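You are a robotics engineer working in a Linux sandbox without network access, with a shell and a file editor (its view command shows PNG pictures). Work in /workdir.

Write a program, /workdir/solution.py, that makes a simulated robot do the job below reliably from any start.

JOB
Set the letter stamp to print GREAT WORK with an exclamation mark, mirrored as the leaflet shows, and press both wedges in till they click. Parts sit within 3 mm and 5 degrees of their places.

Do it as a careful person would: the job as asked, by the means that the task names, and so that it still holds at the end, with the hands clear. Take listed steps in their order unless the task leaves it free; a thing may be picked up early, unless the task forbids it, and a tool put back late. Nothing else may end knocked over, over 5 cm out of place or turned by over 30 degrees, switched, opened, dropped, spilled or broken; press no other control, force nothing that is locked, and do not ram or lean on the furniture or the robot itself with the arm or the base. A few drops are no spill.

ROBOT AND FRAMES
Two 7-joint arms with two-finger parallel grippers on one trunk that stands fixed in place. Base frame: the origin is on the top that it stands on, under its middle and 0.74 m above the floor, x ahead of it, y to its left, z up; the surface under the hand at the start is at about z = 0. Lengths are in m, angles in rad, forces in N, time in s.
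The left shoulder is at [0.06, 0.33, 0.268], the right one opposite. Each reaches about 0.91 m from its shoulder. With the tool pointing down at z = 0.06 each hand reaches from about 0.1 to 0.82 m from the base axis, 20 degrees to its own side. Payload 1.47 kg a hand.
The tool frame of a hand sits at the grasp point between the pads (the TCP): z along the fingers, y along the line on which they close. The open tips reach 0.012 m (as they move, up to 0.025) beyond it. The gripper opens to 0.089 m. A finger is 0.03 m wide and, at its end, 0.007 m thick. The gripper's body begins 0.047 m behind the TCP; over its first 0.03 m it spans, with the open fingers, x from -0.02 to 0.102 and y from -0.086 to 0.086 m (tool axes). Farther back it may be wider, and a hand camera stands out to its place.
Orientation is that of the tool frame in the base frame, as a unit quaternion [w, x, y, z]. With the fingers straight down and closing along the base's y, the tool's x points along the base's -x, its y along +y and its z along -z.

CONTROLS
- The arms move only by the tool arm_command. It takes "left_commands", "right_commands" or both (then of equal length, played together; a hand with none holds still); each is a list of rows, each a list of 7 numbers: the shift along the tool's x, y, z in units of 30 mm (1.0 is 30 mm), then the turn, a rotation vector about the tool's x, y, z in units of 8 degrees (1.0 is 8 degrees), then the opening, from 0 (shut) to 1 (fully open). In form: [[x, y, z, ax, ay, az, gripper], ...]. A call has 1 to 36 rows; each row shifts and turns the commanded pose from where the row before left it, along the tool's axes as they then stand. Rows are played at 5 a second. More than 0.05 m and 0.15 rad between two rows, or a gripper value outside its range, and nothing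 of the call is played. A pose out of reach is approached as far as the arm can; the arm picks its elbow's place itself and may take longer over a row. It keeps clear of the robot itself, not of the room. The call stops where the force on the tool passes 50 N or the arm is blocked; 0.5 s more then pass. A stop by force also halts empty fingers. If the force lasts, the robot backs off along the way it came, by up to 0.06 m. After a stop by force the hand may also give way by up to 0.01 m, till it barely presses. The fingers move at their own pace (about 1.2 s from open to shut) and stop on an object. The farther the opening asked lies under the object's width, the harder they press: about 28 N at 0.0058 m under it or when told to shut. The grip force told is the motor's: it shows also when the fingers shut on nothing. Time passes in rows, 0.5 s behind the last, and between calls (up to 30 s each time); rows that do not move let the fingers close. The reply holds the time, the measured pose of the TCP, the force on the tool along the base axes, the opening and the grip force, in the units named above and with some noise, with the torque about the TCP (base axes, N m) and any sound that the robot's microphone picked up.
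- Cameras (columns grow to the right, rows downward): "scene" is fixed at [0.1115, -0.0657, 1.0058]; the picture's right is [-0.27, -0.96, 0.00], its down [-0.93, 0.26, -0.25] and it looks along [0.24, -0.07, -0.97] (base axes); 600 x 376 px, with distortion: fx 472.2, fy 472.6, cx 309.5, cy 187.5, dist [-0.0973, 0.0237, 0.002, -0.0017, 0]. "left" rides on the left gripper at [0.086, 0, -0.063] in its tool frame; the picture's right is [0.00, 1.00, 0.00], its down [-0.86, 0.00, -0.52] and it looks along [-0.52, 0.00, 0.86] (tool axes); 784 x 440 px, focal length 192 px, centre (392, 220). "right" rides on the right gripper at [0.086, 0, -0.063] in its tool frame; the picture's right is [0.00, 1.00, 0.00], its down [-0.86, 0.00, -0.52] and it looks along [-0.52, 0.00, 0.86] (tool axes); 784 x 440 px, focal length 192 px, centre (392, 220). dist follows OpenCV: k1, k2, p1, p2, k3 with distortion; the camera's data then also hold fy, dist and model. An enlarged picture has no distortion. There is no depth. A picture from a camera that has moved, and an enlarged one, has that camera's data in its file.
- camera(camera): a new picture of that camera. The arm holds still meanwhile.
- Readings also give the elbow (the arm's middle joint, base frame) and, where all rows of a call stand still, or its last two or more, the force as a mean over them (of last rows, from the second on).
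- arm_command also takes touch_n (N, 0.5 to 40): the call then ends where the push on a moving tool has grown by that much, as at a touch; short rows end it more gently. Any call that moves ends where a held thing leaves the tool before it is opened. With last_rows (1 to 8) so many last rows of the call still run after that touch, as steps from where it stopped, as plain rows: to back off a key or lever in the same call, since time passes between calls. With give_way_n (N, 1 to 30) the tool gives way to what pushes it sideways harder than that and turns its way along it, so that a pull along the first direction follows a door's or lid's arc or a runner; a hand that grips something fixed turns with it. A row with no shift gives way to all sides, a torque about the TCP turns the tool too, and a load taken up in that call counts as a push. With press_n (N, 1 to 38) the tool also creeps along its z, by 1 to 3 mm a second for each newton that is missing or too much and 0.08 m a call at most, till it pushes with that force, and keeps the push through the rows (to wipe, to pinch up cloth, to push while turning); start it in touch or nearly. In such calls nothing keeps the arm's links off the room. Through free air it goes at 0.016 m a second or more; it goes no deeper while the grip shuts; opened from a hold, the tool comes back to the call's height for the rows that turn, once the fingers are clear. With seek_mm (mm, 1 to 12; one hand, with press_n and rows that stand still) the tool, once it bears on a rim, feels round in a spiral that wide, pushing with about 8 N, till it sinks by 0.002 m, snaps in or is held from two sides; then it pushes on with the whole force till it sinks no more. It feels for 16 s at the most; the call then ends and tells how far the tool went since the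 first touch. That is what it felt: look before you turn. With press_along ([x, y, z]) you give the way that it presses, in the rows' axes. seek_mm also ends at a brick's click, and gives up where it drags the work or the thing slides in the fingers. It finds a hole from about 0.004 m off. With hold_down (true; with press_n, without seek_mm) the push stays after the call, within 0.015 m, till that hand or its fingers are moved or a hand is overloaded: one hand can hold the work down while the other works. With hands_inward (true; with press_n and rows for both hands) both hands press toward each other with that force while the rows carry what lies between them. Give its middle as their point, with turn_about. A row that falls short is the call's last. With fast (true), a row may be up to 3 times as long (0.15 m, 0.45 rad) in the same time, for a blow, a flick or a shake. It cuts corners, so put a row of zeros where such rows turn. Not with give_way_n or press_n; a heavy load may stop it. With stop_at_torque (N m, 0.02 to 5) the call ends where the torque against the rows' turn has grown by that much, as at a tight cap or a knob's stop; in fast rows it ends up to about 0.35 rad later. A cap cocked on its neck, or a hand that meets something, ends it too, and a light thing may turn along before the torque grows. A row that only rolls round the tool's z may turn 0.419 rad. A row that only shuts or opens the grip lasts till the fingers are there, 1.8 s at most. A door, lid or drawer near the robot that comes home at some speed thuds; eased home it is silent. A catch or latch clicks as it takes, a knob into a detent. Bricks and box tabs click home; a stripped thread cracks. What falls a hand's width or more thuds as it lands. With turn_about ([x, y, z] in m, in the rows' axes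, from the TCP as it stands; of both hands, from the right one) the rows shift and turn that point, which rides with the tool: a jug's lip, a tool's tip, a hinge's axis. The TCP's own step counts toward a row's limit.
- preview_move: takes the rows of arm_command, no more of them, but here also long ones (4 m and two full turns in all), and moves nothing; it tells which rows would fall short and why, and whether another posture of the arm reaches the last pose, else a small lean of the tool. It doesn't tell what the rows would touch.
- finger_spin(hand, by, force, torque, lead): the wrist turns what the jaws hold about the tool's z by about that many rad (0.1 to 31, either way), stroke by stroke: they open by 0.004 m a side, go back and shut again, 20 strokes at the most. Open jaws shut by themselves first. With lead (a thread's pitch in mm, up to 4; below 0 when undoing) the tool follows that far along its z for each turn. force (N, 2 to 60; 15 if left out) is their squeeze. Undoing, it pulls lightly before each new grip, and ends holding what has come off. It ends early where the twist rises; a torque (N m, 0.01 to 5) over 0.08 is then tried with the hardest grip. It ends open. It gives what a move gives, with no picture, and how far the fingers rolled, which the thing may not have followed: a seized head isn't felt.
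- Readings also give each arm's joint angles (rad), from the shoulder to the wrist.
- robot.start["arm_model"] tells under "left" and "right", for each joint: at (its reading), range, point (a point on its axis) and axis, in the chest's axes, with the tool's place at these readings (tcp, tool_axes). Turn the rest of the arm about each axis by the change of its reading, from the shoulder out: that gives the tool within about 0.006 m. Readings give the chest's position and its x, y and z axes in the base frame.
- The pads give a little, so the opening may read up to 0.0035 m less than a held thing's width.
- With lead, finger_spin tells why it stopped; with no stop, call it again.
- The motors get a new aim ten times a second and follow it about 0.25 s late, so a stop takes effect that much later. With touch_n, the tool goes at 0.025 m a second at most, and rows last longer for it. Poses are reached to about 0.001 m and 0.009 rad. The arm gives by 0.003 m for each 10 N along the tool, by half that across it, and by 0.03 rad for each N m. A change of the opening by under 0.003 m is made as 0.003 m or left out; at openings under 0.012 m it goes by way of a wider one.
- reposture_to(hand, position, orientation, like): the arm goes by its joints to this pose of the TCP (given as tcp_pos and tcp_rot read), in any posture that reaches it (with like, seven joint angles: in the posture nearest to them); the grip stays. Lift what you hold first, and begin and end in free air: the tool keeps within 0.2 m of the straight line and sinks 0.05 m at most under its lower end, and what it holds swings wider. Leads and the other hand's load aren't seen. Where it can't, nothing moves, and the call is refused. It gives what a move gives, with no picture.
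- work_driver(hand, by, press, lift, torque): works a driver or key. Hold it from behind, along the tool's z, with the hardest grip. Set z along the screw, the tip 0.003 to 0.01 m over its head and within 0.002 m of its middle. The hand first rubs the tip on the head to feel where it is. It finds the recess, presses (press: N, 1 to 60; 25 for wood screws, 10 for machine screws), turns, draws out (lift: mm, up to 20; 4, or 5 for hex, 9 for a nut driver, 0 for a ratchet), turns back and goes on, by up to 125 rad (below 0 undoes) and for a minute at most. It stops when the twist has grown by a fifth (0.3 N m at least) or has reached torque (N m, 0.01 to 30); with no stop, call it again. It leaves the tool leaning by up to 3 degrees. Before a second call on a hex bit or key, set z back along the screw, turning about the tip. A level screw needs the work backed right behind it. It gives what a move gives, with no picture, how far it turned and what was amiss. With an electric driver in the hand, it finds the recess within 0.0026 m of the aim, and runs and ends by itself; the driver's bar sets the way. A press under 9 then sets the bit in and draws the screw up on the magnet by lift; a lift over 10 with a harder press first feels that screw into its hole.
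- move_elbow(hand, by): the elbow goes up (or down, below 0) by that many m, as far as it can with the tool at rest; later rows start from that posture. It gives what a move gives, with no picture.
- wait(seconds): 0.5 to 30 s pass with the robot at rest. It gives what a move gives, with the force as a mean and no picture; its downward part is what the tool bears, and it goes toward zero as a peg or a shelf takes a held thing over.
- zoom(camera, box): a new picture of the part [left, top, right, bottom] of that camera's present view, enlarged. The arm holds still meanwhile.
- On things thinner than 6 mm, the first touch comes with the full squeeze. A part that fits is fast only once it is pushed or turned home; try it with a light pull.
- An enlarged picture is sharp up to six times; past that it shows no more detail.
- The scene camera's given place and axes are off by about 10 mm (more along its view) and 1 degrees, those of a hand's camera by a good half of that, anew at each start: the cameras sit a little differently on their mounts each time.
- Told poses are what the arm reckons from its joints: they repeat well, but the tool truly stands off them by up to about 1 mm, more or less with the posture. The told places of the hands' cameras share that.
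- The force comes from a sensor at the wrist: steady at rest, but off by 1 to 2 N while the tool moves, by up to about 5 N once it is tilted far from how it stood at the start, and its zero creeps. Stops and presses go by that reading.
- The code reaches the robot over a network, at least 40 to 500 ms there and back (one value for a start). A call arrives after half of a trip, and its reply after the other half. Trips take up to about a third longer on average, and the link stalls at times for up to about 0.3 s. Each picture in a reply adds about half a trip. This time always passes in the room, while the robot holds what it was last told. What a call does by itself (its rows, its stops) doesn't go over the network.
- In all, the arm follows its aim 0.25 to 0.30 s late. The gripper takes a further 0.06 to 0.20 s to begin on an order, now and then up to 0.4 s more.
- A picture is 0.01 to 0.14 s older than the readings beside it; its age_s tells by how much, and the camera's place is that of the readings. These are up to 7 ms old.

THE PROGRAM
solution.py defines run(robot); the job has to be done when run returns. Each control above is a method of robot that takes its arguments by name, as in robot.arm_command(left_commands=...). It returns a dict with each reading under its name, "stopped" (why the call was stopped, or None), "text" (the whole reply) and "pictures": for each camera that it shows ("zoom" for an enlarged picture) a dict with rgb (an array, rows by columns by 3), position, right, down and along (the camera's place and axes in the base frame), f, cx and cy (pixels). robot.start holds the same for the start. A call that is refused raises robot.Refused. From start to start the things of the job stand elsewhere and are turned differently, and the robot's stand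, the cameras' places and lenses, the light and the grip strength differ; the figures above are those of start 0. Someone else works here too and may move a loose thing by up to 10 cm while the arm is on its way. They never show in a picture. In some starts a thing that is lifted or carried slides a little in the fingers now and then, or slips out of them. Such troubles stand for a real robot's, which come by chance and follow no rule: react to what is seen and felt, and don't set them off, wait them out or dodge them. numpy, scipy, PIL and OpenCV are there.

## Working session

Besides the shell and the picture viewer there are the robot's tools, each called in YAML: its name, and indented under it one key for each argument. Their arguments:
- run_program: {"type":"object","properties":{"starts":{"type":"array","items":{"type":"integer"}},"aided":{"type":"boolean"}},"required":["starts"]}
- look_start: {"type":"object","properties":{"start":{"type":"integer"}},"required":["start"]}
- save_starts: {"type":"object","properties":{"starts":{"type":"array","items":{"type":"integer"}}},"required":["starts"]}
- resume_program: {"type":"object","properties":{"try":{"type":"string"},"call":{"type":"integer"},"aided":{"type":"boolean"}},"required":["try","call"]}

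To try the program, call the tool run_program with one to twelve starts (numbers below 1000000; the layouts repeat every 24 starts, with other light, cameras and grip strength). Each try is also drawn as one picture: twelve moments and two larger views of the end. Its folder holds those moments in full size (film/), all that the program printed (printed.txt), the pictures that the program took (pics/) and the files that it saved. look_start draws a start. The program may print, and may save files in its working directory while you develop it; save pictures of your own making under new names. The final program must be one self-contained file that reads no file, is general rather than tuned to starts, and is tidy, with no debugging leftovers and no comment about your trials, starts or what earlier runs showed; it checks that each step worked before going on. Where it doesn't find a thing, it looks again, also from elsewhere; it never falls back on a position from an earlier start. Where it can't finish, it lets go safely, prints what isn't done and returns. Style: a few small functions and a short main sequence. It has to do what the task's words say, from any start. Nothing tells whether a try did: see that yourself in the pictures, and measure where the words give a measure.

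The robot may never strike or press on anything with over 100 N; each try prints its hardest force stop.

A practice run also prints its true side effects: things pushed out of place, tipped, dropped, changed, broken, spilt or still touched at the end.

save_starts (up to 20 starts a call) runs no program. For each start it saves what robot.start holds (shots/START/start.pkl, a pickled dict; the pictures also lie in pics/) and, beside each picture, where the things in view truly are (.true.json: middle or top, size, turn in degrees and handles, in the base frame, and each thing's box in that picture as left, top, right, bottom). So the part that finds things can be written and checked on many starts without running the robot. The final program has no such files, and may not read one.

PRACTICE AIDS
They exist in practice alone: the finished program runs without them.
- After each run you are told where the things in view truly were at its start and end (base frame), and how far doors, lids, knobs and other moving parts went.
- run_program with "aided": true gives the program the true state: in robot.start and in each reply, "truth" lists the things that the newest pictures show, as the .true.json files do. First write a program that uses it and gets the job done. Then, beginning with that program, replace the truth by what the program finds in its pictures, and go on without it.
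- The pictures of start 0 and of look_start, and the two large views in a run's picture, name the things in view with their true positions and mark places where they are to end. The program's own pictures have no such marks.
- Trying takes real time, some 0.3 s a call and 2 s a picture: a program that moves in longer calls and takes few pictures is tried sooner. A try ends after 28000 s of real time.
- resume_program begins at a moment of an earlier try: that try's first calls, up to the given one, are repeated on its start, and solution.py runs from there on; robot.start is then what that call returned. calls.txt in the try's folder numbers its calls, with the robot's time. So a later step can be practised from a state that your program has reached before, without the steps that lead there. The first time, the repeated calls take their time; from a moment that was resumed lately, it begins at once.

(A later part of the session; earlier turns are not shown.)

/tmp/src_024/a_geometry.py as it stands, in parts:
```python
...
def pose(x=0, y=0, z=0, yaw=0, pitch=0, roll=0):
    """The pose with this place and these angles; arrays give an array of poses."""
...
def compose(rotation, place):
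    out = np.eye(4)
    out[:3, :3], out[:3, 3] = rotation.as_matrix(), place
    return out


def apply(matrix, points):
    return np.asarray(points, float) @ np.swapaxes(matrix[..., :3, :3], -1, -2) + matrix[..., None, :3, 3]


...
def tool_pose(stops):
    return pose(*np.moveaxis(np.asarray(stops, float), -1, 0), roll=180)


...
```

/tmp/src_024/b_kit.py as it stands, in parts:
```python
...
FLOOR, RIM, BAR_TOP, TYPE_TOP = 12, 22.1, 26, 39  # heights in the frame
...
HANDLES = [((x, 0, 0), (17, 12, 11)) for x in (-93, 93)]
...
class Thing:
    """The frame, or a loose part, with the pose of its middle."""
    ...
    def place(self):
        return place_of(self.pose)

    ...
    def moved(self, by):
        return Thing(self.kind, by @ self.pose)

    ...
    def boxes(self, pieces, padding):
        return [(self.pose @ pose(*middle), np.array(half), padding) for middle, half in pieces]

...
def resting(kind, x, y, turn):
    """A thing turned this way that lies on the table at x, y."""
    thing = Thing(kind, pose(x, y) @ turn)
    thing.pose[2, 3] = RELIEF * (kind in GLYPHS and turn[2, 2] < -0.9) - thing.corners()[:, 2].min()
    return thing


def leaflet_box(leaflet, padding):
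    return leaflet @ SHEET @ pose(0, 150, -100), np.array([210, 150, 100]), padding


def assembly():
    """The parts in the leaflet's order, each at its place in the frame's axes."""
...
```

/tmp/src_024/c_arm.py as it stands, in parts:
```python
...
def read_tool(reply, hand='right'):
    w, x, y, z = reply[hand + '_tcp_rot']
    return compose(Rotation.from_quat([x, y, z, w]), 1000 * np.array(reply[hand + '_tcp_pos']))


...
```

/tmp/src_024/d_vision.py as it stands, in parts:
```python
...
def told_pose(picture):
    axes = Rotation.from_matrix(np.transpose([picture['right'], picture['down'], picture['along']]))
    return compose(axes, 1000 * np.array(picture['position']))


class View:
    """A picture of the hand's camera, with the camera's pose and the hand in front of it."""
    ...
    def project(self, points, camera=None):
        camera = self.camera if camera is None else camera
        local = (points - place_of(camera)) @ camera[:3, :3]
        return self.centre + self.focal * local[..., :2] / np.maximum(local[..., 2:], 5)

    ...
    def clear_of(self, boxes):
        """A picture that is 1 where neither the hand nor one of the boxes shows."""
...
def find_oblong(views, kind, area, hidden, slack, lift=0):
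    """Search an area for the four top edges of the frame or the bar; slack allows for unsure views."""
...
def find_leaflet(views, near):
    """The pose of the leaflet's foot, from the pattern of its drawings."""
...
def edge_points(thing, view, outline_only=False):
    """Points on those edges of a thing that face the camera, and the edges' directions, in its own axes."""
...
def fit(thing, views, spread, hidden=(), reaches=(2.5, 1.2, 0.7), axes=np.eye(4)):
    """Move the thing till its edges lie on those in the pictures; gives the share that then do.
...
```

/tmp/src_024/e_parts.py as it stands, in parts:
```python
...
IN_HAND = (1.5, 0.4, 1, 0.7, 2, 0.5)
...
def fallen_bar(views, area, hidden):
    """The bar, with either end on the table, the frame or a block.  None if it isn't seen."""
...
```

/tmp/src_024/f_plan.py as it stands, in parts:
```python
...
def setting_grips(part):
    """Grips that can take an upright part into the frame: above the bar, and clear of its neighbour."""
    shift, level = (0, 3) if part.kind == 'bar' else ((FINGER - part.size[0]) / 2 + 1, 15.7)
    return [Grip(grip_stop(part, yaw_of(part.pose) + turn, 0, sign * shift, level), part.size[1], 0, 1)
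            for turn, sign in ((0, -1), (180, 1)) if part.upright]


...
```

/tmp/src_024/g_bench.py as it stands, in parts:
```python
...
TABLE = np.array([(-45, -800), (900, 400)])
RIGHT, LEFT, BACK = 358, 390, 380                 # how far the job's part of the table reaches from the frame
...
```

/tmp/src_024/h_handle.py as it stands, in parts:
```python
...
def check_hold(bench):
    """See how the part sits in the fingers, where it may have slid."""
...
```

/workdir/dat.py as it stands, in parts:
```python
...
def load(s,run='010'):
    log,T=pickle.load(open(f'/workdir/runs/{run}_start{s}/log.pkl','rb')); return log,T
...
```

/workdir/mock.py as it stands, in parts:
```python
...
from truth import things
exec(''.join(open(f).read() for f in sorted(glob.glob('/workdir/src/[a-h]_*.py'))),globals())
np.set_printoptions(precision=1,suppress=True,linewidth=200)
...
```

View /tmp/m.png

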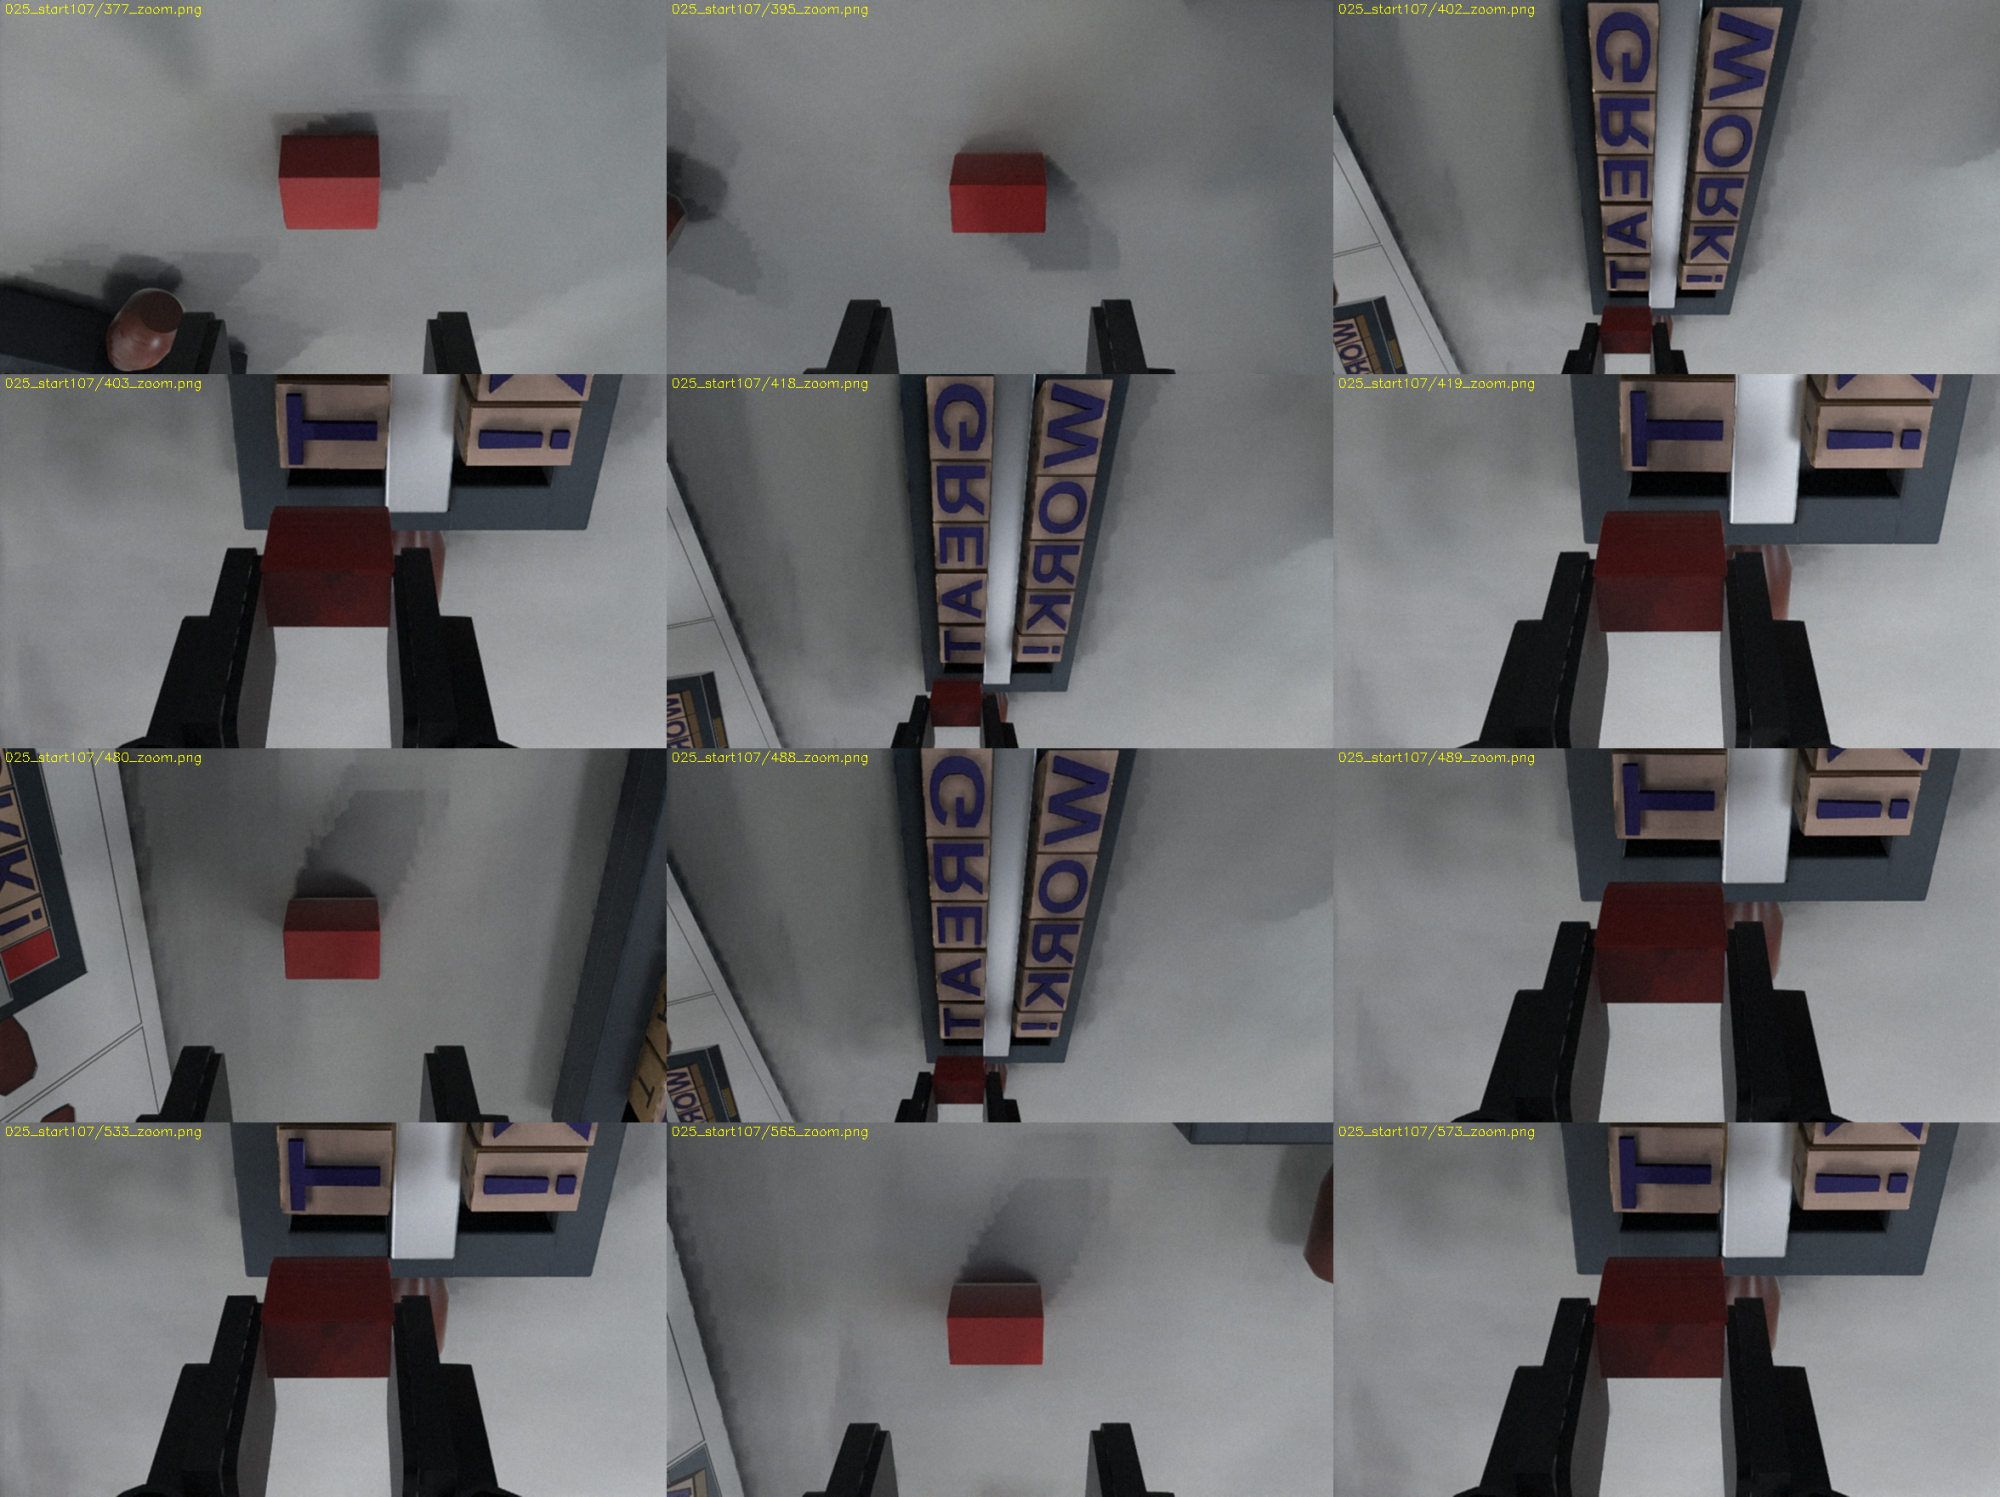

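```bash
cd /workdir && cat > rp.py <<'EOF'
# offline replay of recorded pictures
import glob, json, pickle, sys, time
exec(''.join(open(f).read() for f in sorted(glob.glob('/workdir/src/[a-h]_*.py'))), globals())
np.set_printoptions(precision=2, suppress=True, linewidth=200)
LENS = compose(Rotation.from_matrix(np.array([[0,1,0],[-0.8567,0,-0.5158],[-0.5158,0,0.8567]]).T),[86,0,-63])
def six(T): return np.r_[T[:3,3],Rotation.from_matrix(T[:3,:3]).as_euler('ZYX',degrees=True)]
def pic(run, n):
    f = f'/workdir/runs/{run}/pics/{n:03d}_zoom'
    p = json.load(open(f + '.json')); p['rgb'] = cv2.imread(f + '.png')[:, :, ::-1].copy(); return p
def numbers(run): return sorted(int(f.split('/')[-1].split('_')[0]) for f in glob.glob(f'/workdir/runs/{run}/pics/*_zoom.png'))
def view(run, n, mount=np.eye(4), op=88.8): return View(pic(run, n), mount, LENS, op)
def calibrate(run):
    views = [view(run, n) for n in numbers(run)[:6]]
    chance = np.random.default_rng(0); results = []
    f0, _ = find_oblong(views[:2], 'frame', TABLE, [], 7)
    leaflet = find_leaflet(views[:2], f0.pose @ pose(0, 185, -RIM / 2))
    for mount in pose(*chance.normal(size=(6, 6)) * np.c_[[5, 5, 9, 0.5, 0.5, 0.5]]):
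        frame = f0.moved(np.eye(4))
        for v in views: v.camera = v.told @ mount
        s = fit(frame, views, (10, 10, 0.5, 2, 0, 0, 7, 7, 12, 0.6, 0.6, 0.6), [], (20, 14, 10, 6, 4, 2.5, 2.5, 2.5, 1.5, 1.5, 1, 0.7))
        results.append((s, frame, inv(views[0].told) @ views[0].camera))
    return (*max(results, key=itemgetter(0))[1:], leaflet)
def overlay(view, things, hidden=(), colours=((0,255,0),(0,255,255),(255,0,255))):
    im = np.clip(view.image * 200 / np.percentile(view.image, 97), 0, 255).astype(np.uint8)[:, :, ::-1].copy()
    m = view.clear_of(hidden); im[m < .5] = (im[m < .5] * 0.8 + np.array([35, 0, 0])).astype(np.uint8)
    for t, c in zip(things, colours):
        for q in view.project(apply(t.pose, edge_points(t, view)[0])): cv2.circle(im, (int(round(q[0])), int(round(q[1]))), 1, c, -1)
    return im
def montage(ims, cols, out='/tmp/m.png', width=1600):
    while len(ims) % cols: ims.append(np.zeros_like(ims[0]))
    M = np.vstack([np.hstack(ims[i:i + cols]) for i in range(0, len(ims), cols)])
    if M.shape[1] > width: M = cv2.resize(M, None, fx=width / M.shape[1], fy=width / M.shape[1], interpolation=cv2.INTER_AREA)
    cv2.imwrite(out, M)
EOF
cat > t40.py <<'EOF'
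from rp import *
run = '025_start107'
frame, mount, leaflet = calibrate(run); print(six(frame.pose), six(mount))
for n in (402, 407, 412, 418, 488, 493, 498, 507, 532, 537, 542, 548, 572):
    v = view(run, n, mount); print(n, six(inv(frame.pose) @ v.tool))
class B: pass
ims = []
for n in (403, 489, 533, 573):
    v = view(run, n, mount, 22)
    w = resting('wedge', 0, 0, pose()); held = w.moved(inv(tool_pose(setting_grips(w)[0].stop)))
    b = B(); b.held = held; b.arm = B(); b.arm.tool = v.tool; b.eye = B(); b.eye.look = lambda *a: v
    for k in range(3):
        print(n, 'before', six(b.held.pose), end=' '); check_hold(b); print('after', six(b.held.pose), fit(b.held.moved(v.tool), [v], IN_HAND, (), (0.7,), v.tool))
    ims.append(overlay(v, [b.held.moved(v.tool), held.moved(v.tool)])[100:400, 150:600])
montage([cv2.resize(i, None, fx=1.7, fy=1.7) for i in ims], 2)
EOF
python3 t40.py
```

```text
[ 335.24 -260.47   11.17  -90.29    0.      0.  ] [ 4.08  0.47 -8.22  0.37  0.1  -0.43]
402 [-63.49  20.46  79.08   0.45   0.1  179.97]
407 [ -70.2    22.58   73.75    0.31   -5.3  -179.99]
412 [ -70.07   22.54   74.1     0.3    -4.84 -179.78]
418 [ -70.06   23.03   73.99    0.29   -4.85 -179.79]
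488 [ -64.7    21.04   78.6     0.22    0.11 -179.91]
493 [-70.36  22.85  73.53   0.18  -5.17 179.99]
498 [-69.67  22.3   73.75   0.19  -5.16 179.97]
507 [ -70.7    18.35   73.49    0.59   -5.2  -179.94]
532 [ -64.66   21.06   77.9     0.36   -0.02 -179.97]
537 [ -71.49   23.06   73.09    0.32   -5.63 -179.91]
542 [ -70.56   22.58   73.32    0.32   -5.25 -179.8 ]
548 [ -70.32   21.95   72.92    0.34   -5.69 -179.98]
572 [ -65.46   20.27   78.51    0.41   -0.01 -179.97]
403 before [   9.3   -0.    28.9    0.     0.  -180. ] after [  9.41  -0.22  29.04   0.    -0.52 179.99] 0.6403508771929824
403 before [  9.41  -0.22  29.04   0.    -0.52 179.99] after [  9.27  -0.29  29.2    0.03  -0.56 179.96] 0.6754385964912281
403 before [  9.27  -0.29  29.2    0.03  -0.56 179.96] after [  9.16  -0.34  29.33   0.03  -0.54 179.92] 0.6842105263157895
489 before [   9.3   -0.    28.9    0.     0.  -180. ] after [  9.02  -0.19  28.84   0.05   0.06 179.92] 0.6607142857142857
489 before [  9.02  -0.19  28.84   0.05   0.06 179.92] after [  8.84  -0.32  29.05   0.09   0.05 179.85] 0.6696428571428571
489 before [  8.84  -0.32  29.05   0.09   0.05 179.85] after [  8.78  -0.34  29.14   0.12   0.07 179.81] 0.6428571428571429
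533 before [   9.3   -0.    28.9    0.     0.  -180. ] after [  8.9   -0.26  28.74  -0.05  -0.08 179.99] 0.7053571428571429
533 before [  8.9   -0.26  28.74  -0.05  -0.08 179.99] after [  8.8   -0.35  28.86  -0.09  -0.06 179.98] 0.6785714285714286
533 before [  8.8   -0.35  28.86  -0.09  -0.06 179.98] after [  8.7   -0.39  28.97  -0.1   -0.02 179.95] 0.6666666666666666
573 before [   9.3   -0.    28.9    0.     0.  -180. ] after [  9.11  -0.21  29.04  -0.03   0.52 179.97] 0.6964285714285714
573 before [  9.11  -0.21  29.04  -0.03   0.52 179.97] after [  8.78  -0.35  29.4   -0.04   0.85 179.95] 0.6875
573 before [  8.78  -0.35  29.4   -0.04   0.85 179.95] after [  8.54  -0.42  29.7   -0.03   1.04 179.91] 0.6785714285714286
```

```bash
cd /workdir && cat > t41.py <<'EOF'
from rp import *
run = '025_start107'
frame, mount, leaflet = calibrate(run)
ims = []
for n in (403, 489, 533, 573):
    v = view(run, n, mount, 22)
    w = resting('wedge', 0, 0, pose()); held = w.moved(inv(tool_pose(setting_grips(w)[0].stop)))
    slides = [pose(x, 0, z, pitch=turn) for x, z, turn in product((0, -4, 4), (0, 4, 8, -4), (0, -6, 6, -14, 14))]
    res = []
    for s in slides:
        t = Thing('wedge', v.tool @ pose(*held.place) @ s @ pose(*-held.place) @ held.pose)
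        q = fit(t, [v], IN_HAND, (), (3, 2, 1.2, 0.7), v.tool); res.append((q, t))
    print(n, 'nominal %.2f' % res[0][0], six(inv(v.tool) @ res[0][1].pose))
    res2 = sorted(res, key=itemgetter(0), reverse=True)
    for q, t in res2[:6]: print('   %.2f' % q, six(inv(v.tool) @ t.pose))
    ims.append(overlay(v, [res[0][1], res2[0][1]])[100:400, 150:600])
montage([cv2.resize(i, None, fx=1.7, fy=1.7) for i in ims], 2)
EOF
python3 t41.py
```

```text
403 nominal 0.66 [  9.41  -0.22  29.04   0.    -0.52 179.99]
   0.66 [  9.41  -0.22  29.04   0.    -0.52 179.99]
   0.61 [  6.48  -0.33  36.92   0.17 -14.27 179.9 ]
   0.56 [ 14.65  -0.3   37.7    0.02  -8.07 179.93]
   0.55 [  5.46  -0.06  32.67   0.    -3.85 179.95]
   0.53 [ 11.21   0.25  29.68   0.11 -13.01 179.99]
   0.53 [ 12.99   0.24  24.92   0.15  -5.37 179.91]
489 nominal 0.61 [  9.02  -0.19  28.84   0.05   0.06 179.92]
   0.61 [  9.02  -0.19  28.84   0.05   0.06 179.92]
   0.57 [  6.13  -0.34  36.88   0.03 -14.83 179.91]
   0.54 [  10.88    0.21   29.64    0.16  -13.65 -179.99]
   0.53 [ 12.76   0.22  24.64   0.07  -5.44 180.  ]
   0.52 [  8.73  -0.09  32.97   0.11 -14.35 179.99]
   0.50 [ 11.03   0.16  26.14   0.06  -0.83 179.99]
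533 nominal 0.61 [  8.9   -0.26  28.74  -0.05  -0.08 179.99]
   0.63 [  7.94  -0.44  29.75  -0.02   0.87 180.  ]
   0.62 [   4.96   -0.14   32.4    -0.09   -3.21 -179.99]
   0.62 [  12.43    0.28   24.76    0.03   -5.08 -179.97]
   0.61 [  8.9   -0.26  28.74  -0.05  -0.08 179.99]
   0.57 [  5.92  -0.41  36.83  -0.   -14.68 179.93]
   0.55 [   7.77   -0.31   33.85   -0.07  -13.57 -180.  ]
573 nominal 0.60 [  9.11  -0.21  29.04  -0.03   0.52 179.97]
   0.60 [  9.11  -0.21  29.04  -0.03   0.52 179.97]
   0.57 [  6.36  -0.39  36.95  -0.02 -14.55 179.94]
   0.56 [   9.15    0.01   32.94    0.04  -14.67 -179.95]
   0.56 [   7.1    -0.36   29.26   -0.03   14.83 -179.99]
   0.53 [ 12.8    0.15  24.89   0.02  -5.09 179.99]
   0.51 [   5.62   -0.23   32.98    0.03    5.86 -179.98]
```

View /tmp/m.png

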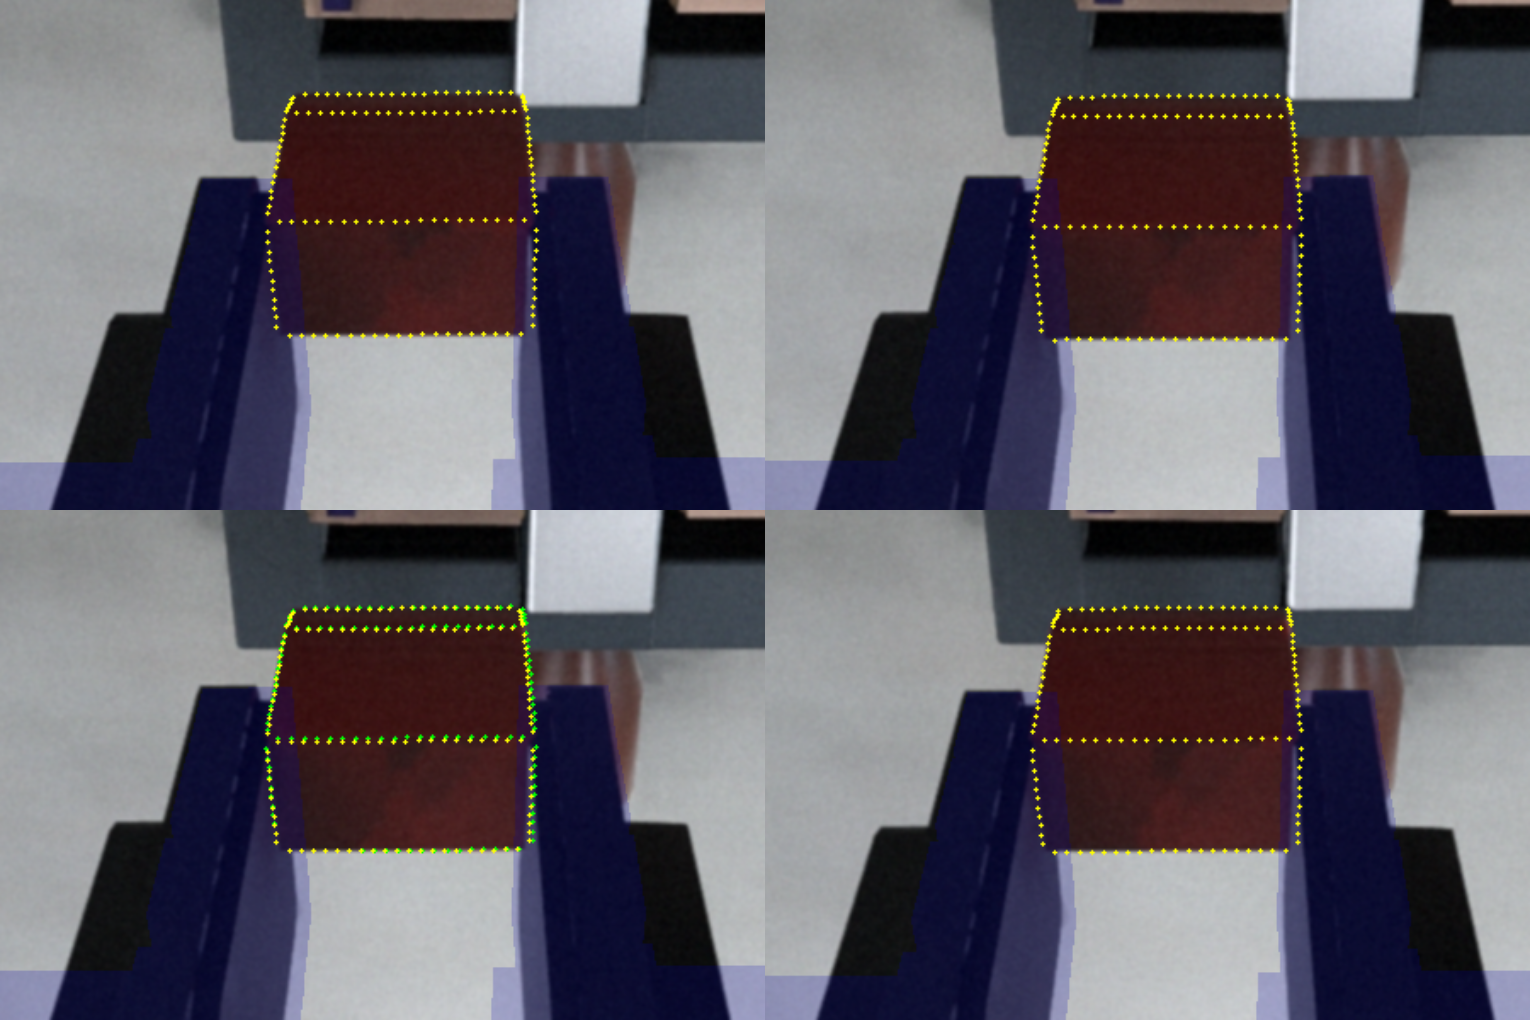

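```bash
cd /workdir && nproc && cat > t42.py <<'EOF'
from rp import *
import os
def one(run):
    frame, mount, leaflet = calibrate(run)
    ns = numbers(run); out = []; slots = assembly()[1:]; last = -99
    for n in ns[6:]:
        if n - 1 not in ns: continue
        f0, f1 = (json.load(open(f'runs/{run}/pics/{k:03d}_zoom.json'))['f'] for k in (n - 1, n))
        if not (abs(f1 / f0 - 2.5) < 0.05): continue
        v = view(run, n, mount, 22); rel = inv(frame.pose) @ v.tool
        def held_of(s):
            w = resting(s.kind, 0, 0, pose()); return w.moved(inv(tool_pose(setting_grips(w)[0].stop)))
        slot = min(slots, key=lambda s: np.linalg.norm((rel @ held_of(s).pose)[:2, 3] - s.place[:2]))
        retry = n - last < 9; last = n
        if retry: continue
        held = held_of(slot)
        slides = [pose(x, 0, z, pitch=turn) for x, z, turn in product((0, -4, 4), (0, 4, 8, -4), (0, -6, 6, -14, 14))]
        res = []
        for s in slides:
            t = Thing(slot.kind, v.tool @ pose(*held.place) @ s @ pose(*-held.place) @ held.pose)
            res.append((fit(t, [v], IN_HAND, (), (3, 2, 1.2, 0.7), v.tool), six(inv(v.tool) @ t.pose) - six(held.pose)))
            if res[0][0] > 0.68: break
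        far = [r for r in res if np.abs(r[1] - res[0][1])[[0, 2, 4]].max() > 2.5] or [(0, np.zeros(6))]
        q, d = max(far, key=itemgetter(0))
        out.append((run[4:], n, slot.kind, res[0][0], res[0][1][[0, 2, 4]], q, d[[0, 2, 4]]))
    return out
if __name__ == '__main__':
    from multiprocessing import Pool
    cv2.setNumThreads(1)
    runs = [os.path.basename(r) for r in sorted(glob.glob('runs/02[45]_*')) if '116' not in r]
    R = sum(Pool(4).map(one, runs), []); pickle.dump(R, open('/tmp/hold.pkl', 'wb'))
    print(len(R), np.percentile([r[3] for r in R], [0, 2, 10, 50]))
    for r in sorted(R, key=lambda r: r[3] - r[5])[:28]: print(r[0], r[1], r[2], '%.2f' % r[3], r[4], '%.2f' % r[5], r[6])
EOF
time OMP_NUM_THREADS=1 python3 t42.py
```

```text
2
271 [0.09 0.16 0.43 0.8 ]
start107 147 R 0.33 [ 0.23 -0.43  0.48] 0.80 [0.61 3.73 0.15]
start108 97 G 0.20 [-1.73 -0.24 -1.1 ] 0.64 [-5.3  -4.05 -4.34]
start114 282 O 0.17 [-1.32 -0.63 -0.04] 0.54 [-3.78 -4.24  4.61]
start101 100 G 0.16 [-1.14 -0.42 -0.26] 0.47 [-3.83 -3.27  1.16]
start119 232 T 0.46 [ 0.34 -0.2   0.55] 0.77 [ 1.5   4.05 -1.16]
start118 273 O 0.26 [-2.52 -0.62  0.  ] 0.56 [-4.2  -3.97  3.98]
start85 340 K 0.19 [ 0.12 -0.09 -0.63] 0.49 [-0.83 -4.23 14.22]
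start103 116 E 0.10 [ 1.12  0.59 -0.5 ] 0.40 [-2.44 -4.49  5.75]
start108 194 A 0.58 [-1.21 -1.26 -0.29] 0.87 [ 2.06 -3.91  0.85]
start85 499 wedge 0.25 [ 0.14 -0.03  0.94] 0.54 [ -4.37  -0.44 -14.6 ]
start107 619 wedge 0.38 [ 1.74  1.24 -0.63] 0.67 [-0.13  3.87 -0.3 ]
start113 294 W 0.43 [ 1.14  0.49 -0.14] 0.72 [0.18 3.44 0.37]
start99 287 K 0.24 [-0.07 -0.02  0.53] 0.52 [-4.81 -0.18 13.59]
start106 320 ! 0.29 [-0.51  0.02 -0.13] 0.56 [ -5.05  -4.26 -13.83]
start103 375 wedge 0.17 [-0.62 -0.14 -0.06] 0.44 [-2.85 -2.86 14.22]
start101 144 E 0.09 [0.16 0.34 0.29] 0.36 [-4.23 -4.01  7.47]
start97 424 wedge 0.17 [-0.06  0.04 -0.07] 0.41 [ -3.29  -3.35 -14.59]
start104 424 wedge 0.14 [ 1.    0.38 -0.22] 0.37 [-0.08 -4.19 14.38]
start115 168 E 0.61 [ 0.62  1.13 -0.22] 0.84 [-1.23  3.63  1.03]
start107 340 K 0.53 [ 0.92  0.95 -0.52] 0.76 [-1.21  3.67  0.64]
start113 269 wedge 0.35 [ 0.12 -0.38 -0.54] 0.55 [ -5.68  -0.42 -15.66]
start96 330 ! 0.32 [-1.06 -0.2  -0.37] 0.51 [-4.27  0.16 14.07]
start85 293 W 0.49 [-0.64  0.17  0.39] 0.68 [-4.96 -0.55  1.44]
start85 315 R 0.26 [ 0.82  0.64 -0.05] 0.45 [-4.35 -3.8   5.67]
start115 243 W 0.41 [ 0.2   0.33 -0.35] 0.60 [-4.06 -0.36 -0.55]
start117 191 A 0.28 [ 0.26  0.43 -0.37] 0.46 [-4.04 -4.33 -0.93]
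start108 219 T 0.60 [-0.06 -1.    0.62] 0.78 [ 2.94 -3.75  0.41]
start96 91 G 0.32 [-0.94  0.04 -1.13] 0.50 [-3.74 -3.28  1.07]
real	1m44.797s
user	3m14.964s
sys	0m8.864s
```

```bash
cd /workdir && cat > t43.py <<'EOF'
from rp import *
for n in (0,1,2,107,108,116):
    s = pickle.load(open(f'shots/{n}/start.pkl','rb')); print(n, six(inv(LENS) @ inv(read_tool(s)) @ told_pose(s['pictures']['right'])))
ims=[]
for run,n,kind in (('025_start107',147,'R'),('025_start108',97,'G'),('025_start114',282,'O'),('024_start101',100,'G'),('024_start103',116,'E'),('024_start97',424,'wedge'),('024_start104',424,'wedge'),('024_start99',287,'K'),('025_start107',619,'wedge')):
    frame, mount, leaflet = calibrate(run); v = view(run, n, mount, 22)
    w = resting(kind, 0, 0, pose()); held = w.moved(inv(tool_pose(setting_grips(w)[0].stop)))
    ims.append(overlay(v, [held.moved(v.tool)])[60:400, 180:600])
montage(ims, 3)
EOF
python3 t43.py
```

```text
0 [ 0.5  -0.23  0.53 -0.05 -0.04 -0.11]
1 [ 0.5  -0.4   0.46  0.01 -0.01 -0.04]
2 [-0.53 -0.65  0.34  0.03  0.05 -0.04]
107 [ 0.   -0.26  0.43 -0.06  0.03 -0.18]
108 [-0.23 -0.26  3.89 -0.01  0.02 -0.1 ]
116 [-0.27 -0.34  0.38  0.08  0.04 -0.11]
```

View /tmp/m.png

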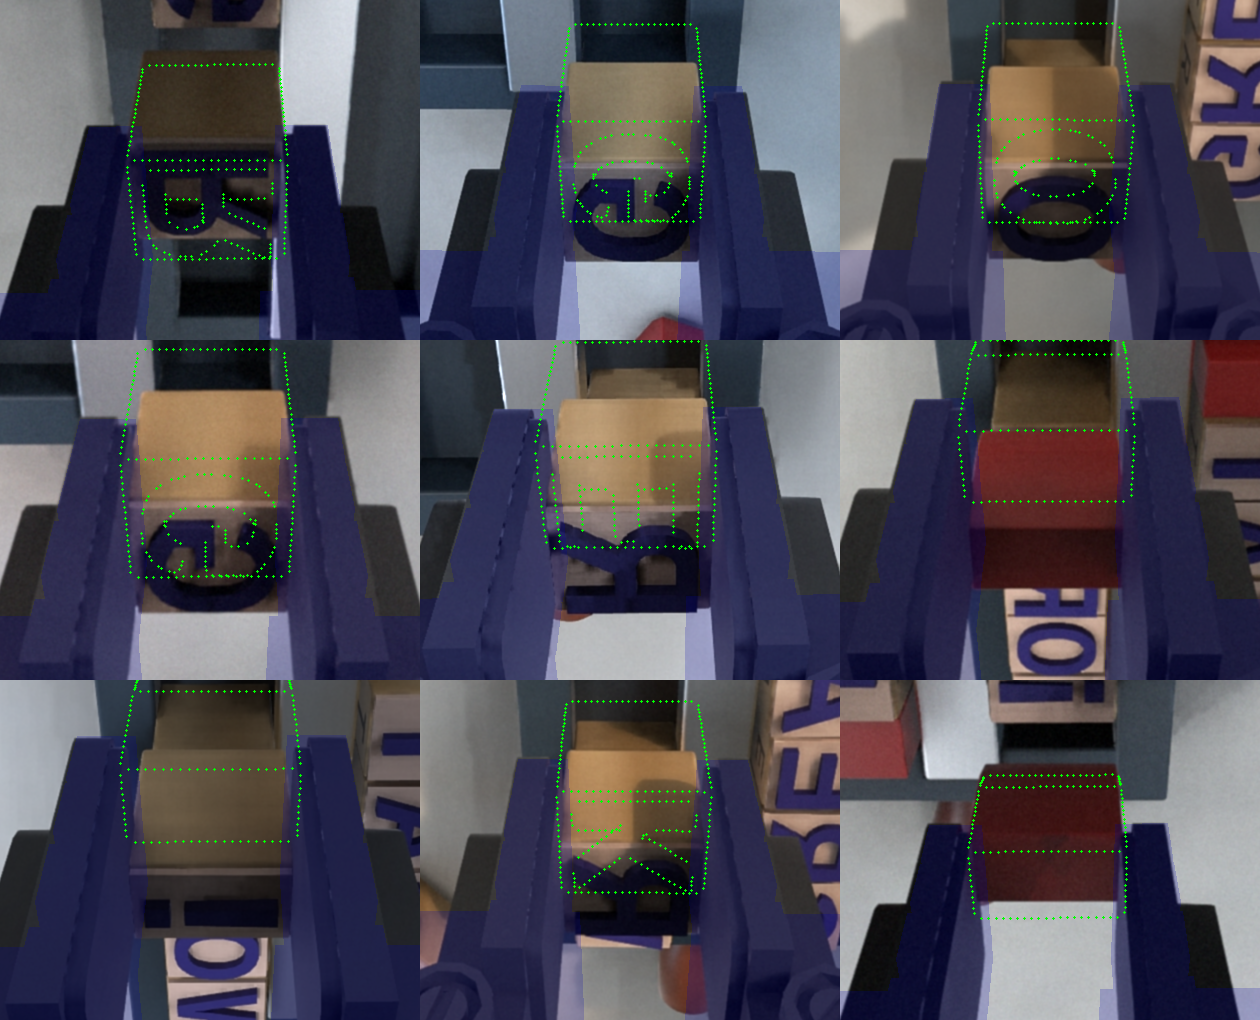

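```bash
cd /workdir && python3 - <<'EOF'
s=open('t42.py').read()
s=s.replace("setting_grips(w)[0].stop","setting_grips(w)[int(rel[0, 0] < 0)].stop").replace("if res[0][0] > 0.68: break","if res[0][0] > 0.7: break")
s=s.replace("[:28]","[:48]")
open('t42.py','w').write(s)
EOF
time OMP_NUM_THREADS=1 python3 t42.py
```

```text
271 [0.33 0.55 0.67 0.81]
start107 147 R 0.33 [ 0.23 -0.43  0.48] 0.80 [0.61 3.73 0.15]
start119 232 T 0.46 [ 0.34 -0.2   0.55] 0.77 [ 1.5   4.05 -1.16]
start108 194 A 0.58 [-1.21 -1.26 -0.29] 0.87 [ 2.06 -3.91  0.85]
start107 619 wedge 0.38 [ 1.74  1.24 -0.63] 0.67 [-0.13  3.87 -0.3 ]
start113 294 W 0.43 [ 1.14  0.49 -0.14] 0.72 [0.18 3.44 0.37]
start115 168 E 0.61 [ 0.62  1.13 -0.22] 0.84 [-1.23  3.63  1.03]
start107 340 K 0.53 [ 0.92  0.95 -0.52] 0.76 [-1.21  3.67  0.64]
start108 219 T 0.60 [-0.06 -1.    0.62] 0.78 [ 2.94 -3.75  0.41]
start108 97 G 0.65 [ 0.03 -1.59 -0.31] 0.82 [ 2.81 -3.78 -0.81]
start108 150 E 0.68 [-0.23 -1.34  1.88] 0.84 [ 2.13 -4.06  0.48]
start108 124 R 0.60 [-0.08 -1.82  0.75] 0.72 [ 1.43 -3.45  4.8 ]
start107 191 E 0.69 [-0.2  -0.79 -0.79] 0.76 [ 3.14 -4.13  5.29]
start119 430 wedge 0.55 [ 0.93  1.29 -0.78] 0.62 [-1.22  3.87  0.49]
start103 116 R 0.68 [ 0.78 -0.36 -0.31] 0.70 [ 0.04 -0.3   3.33]
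start107 533 wedge 0.61 [-0.4  -0.16 -0.08] 0.62 [-4.34  3.5  -3.21]
start103 463 wedge 0.69 [-0.33 -0.02 -0.14] 0.70 [ 1.67 -2.61 -1.07]
start96 330 K 0.67 [-0.05 -1.24 -0.83] 0.67 [ 2.66 -3.9   3.17]
start112 399 wedge 0.61 [-0.11  0.29  0.07] 0.59 [ -2.95   8.09 -15.04]
start115 387 wedge 0.63 [-0.89  0.06  0.14] 0.61 [ 3.02 -4.4  -5.32]
start97 424 wedge 0.55 [-0.61  0.03  0.57] 0.52 [ 4.09 -3.48 -0.7 ]
start107 573 wedge 0.60 [-0.19  0.14  0.52] 0.57 [ -2.94   8.05 -14.55]
start107 489 wedge 0.61 [-0.28 -0.06  0.06] 0.57 [ -3.17   7.98 -14.83]
start101 418 wedge 0.64 [-1.02  0.54 -0.09] 0.60 [ 3.2  -3.82 -6.29]
start114 466 wedge 0.68 [-0.1   0.61  0.04] 0.63 [ -2.78   8.2  -15.58]
start107 403 wedge 0.66 [ 0.11  0.14 -0.52] 0.61 [ -2.82   8.02 -14.27]
start115 432 wedge 0.68 [ 0.08  0.7  -0.65] 0.61 [ -2.63   8.25 -13.88]
start85 453 wedge 0.70 [ 0.06  0.16 -0.06] 0.64 [ -2.6    7.95 -14.4 ]
start115 218 T 0.65 [0.24 0.87 0.18] 0.59 [-2.05  3.4   0.87]
start113 438 wedge 0.69 [-0.08  0.26 -0.23] 0.62 [ 3.79 -3.95 -5.71]
start107 508 wedge 0.70 [-0.5   0.04  0.41] 0.63 [ -3.24   7.84 -14.4 ]
start119 475 wedge 0.66 [-0.   -0.21 -0.91] 0.59 [ -2.54   7.07 -15.26]
start118 424 wedge 0.70 [-0.22  0.58  0.14] 0.62 [ -2.25   7.29 -15.24]
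start112 355 ! 0.66 [ 0.55  0.01 -0.83] 0.57 [-4.    3.64  0.08]
start118 340 K 0.67 [ 0.71  1.73 -0.45] 0.58 [-3.85  7.88  3.55]
start100 274 W 0.68 [0.52 1.84 0.38] 0.59 [2.77 0.3  3.04]
start98 404 wedge 0.68 [-0.71  0.46  0.15] 0.59 [ -2.67   7.1  -15.82]
start101 483 wedge 0.65 [-0.71 -0.02 -0.67] 0.55 [ -1.98   5.09 -14.27]
start117 381 wedge 0.65 [-0.38  0.34 -0.24] 0.55 [ -2.35   4.53 -13.42]
start100 415 wedge 0.67 [0.21 0.88 0.32] 0.56 [ -1.74   7.49 -15.01]
start104 466 wedge 0.70 [-0.11  0.36  0.18] 0.59 [ -2.11   7.13 -15.56]
start100 463 wedge 0.69 [-0.89  0.5  -0.08] 0.58 [ -2.82   7.09 -15.4 ]
start85 499 wedge 0.69 [0.8  0.87 0.63] 0.57 [ 4.66 -3.48  2.17]
start96 397 wedge 0.69 [-0.85  0.07 -0.3 ] 0.57 [-0.27 -0.34 -3.83]
start102 473 wedge 0.69 [ 0.08  0.47 -0.11] 0.55 [ -1.98   7.2  -15.58]
start111 455 wedge 0.67 [-0.49 -0.1  -0.13] 0.52 [ -0.94   4.2  -15.11]
start99 467 wedge 0.69 [0.49 0.78 0.14] 0.51 [ -1.91   8.26 -14.18]
start97 362 wedge 0.70 [-0.63  0.03  0.16] 0.00 [0. 0. 0.]
start110 476 wedge 0.70 [-0.87  0.21 -0.03] 0.00 [0. 0. 0.]
real	1m40.631s
user	3m2.772s
sys	0m8.193s
```

```bash
cd /workdir && cat > t44.py <<'EOF'
from rp import *
run = '025_start116'
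frame, mount, leaflet = calibrate(run); print(six(frame.pose), six(mount), six(leaflet))
ns = numbers(run); print(ns[:45])
sel = [n for n in ns if 68 < n < 84]
views = [view(run, n, mount, 0) for n in sel]
x, y, _ = frame.place
area = np.array([(TABLE[0, 0], y - RIGHT), (x + BACK, y + LEFT)])
hidden = [leaflet_box(leaflet, 2), *frame.boxes(HANDLES, 1.5)]
ims = []
for v in views:
    bar, sc = find_oblong([v], 'bar', area, hidden, 3, FLOOR); print(six(bar.pose), sc); ims.append(overlay(v, [bar], hidden))
print(fallen_bar(views, area, hidden))
montage(ims, 2)
EOF
python3 t44.py
```

```text
[284.81 -59.83  11.22 -90.34   0.     0.  ] [ 2.9  -6.78 -1.99  0.43  0.11  0.19] [451.17 -71.56   0.   -93.     0.     0.  ]
[6, 9, 13, 16, 20, 23, 31, 32, 33, 34, 35, 36, 37, 39, 42, 43, 44, 45, 46, 47, 50, 53, 58, 70, 74, 78, 81, 88, 90, 93, 95, 99, 102, 106, 109, 115, 116, 117, 118, 120, 121, 122, 123, 124, 125]
[252.  -56.   18.9 -90.    0.    0. ] 0.054280184
[333.29 -36.47  18.9  -20.     0.     0.  ] 0.05784739
[349.32 -44.65  18.9  -14.     0.     0.  ] 0.04359918
[235.07 -61.27  18.9  -84.     0.     0.  ] 0.036863662
None
```

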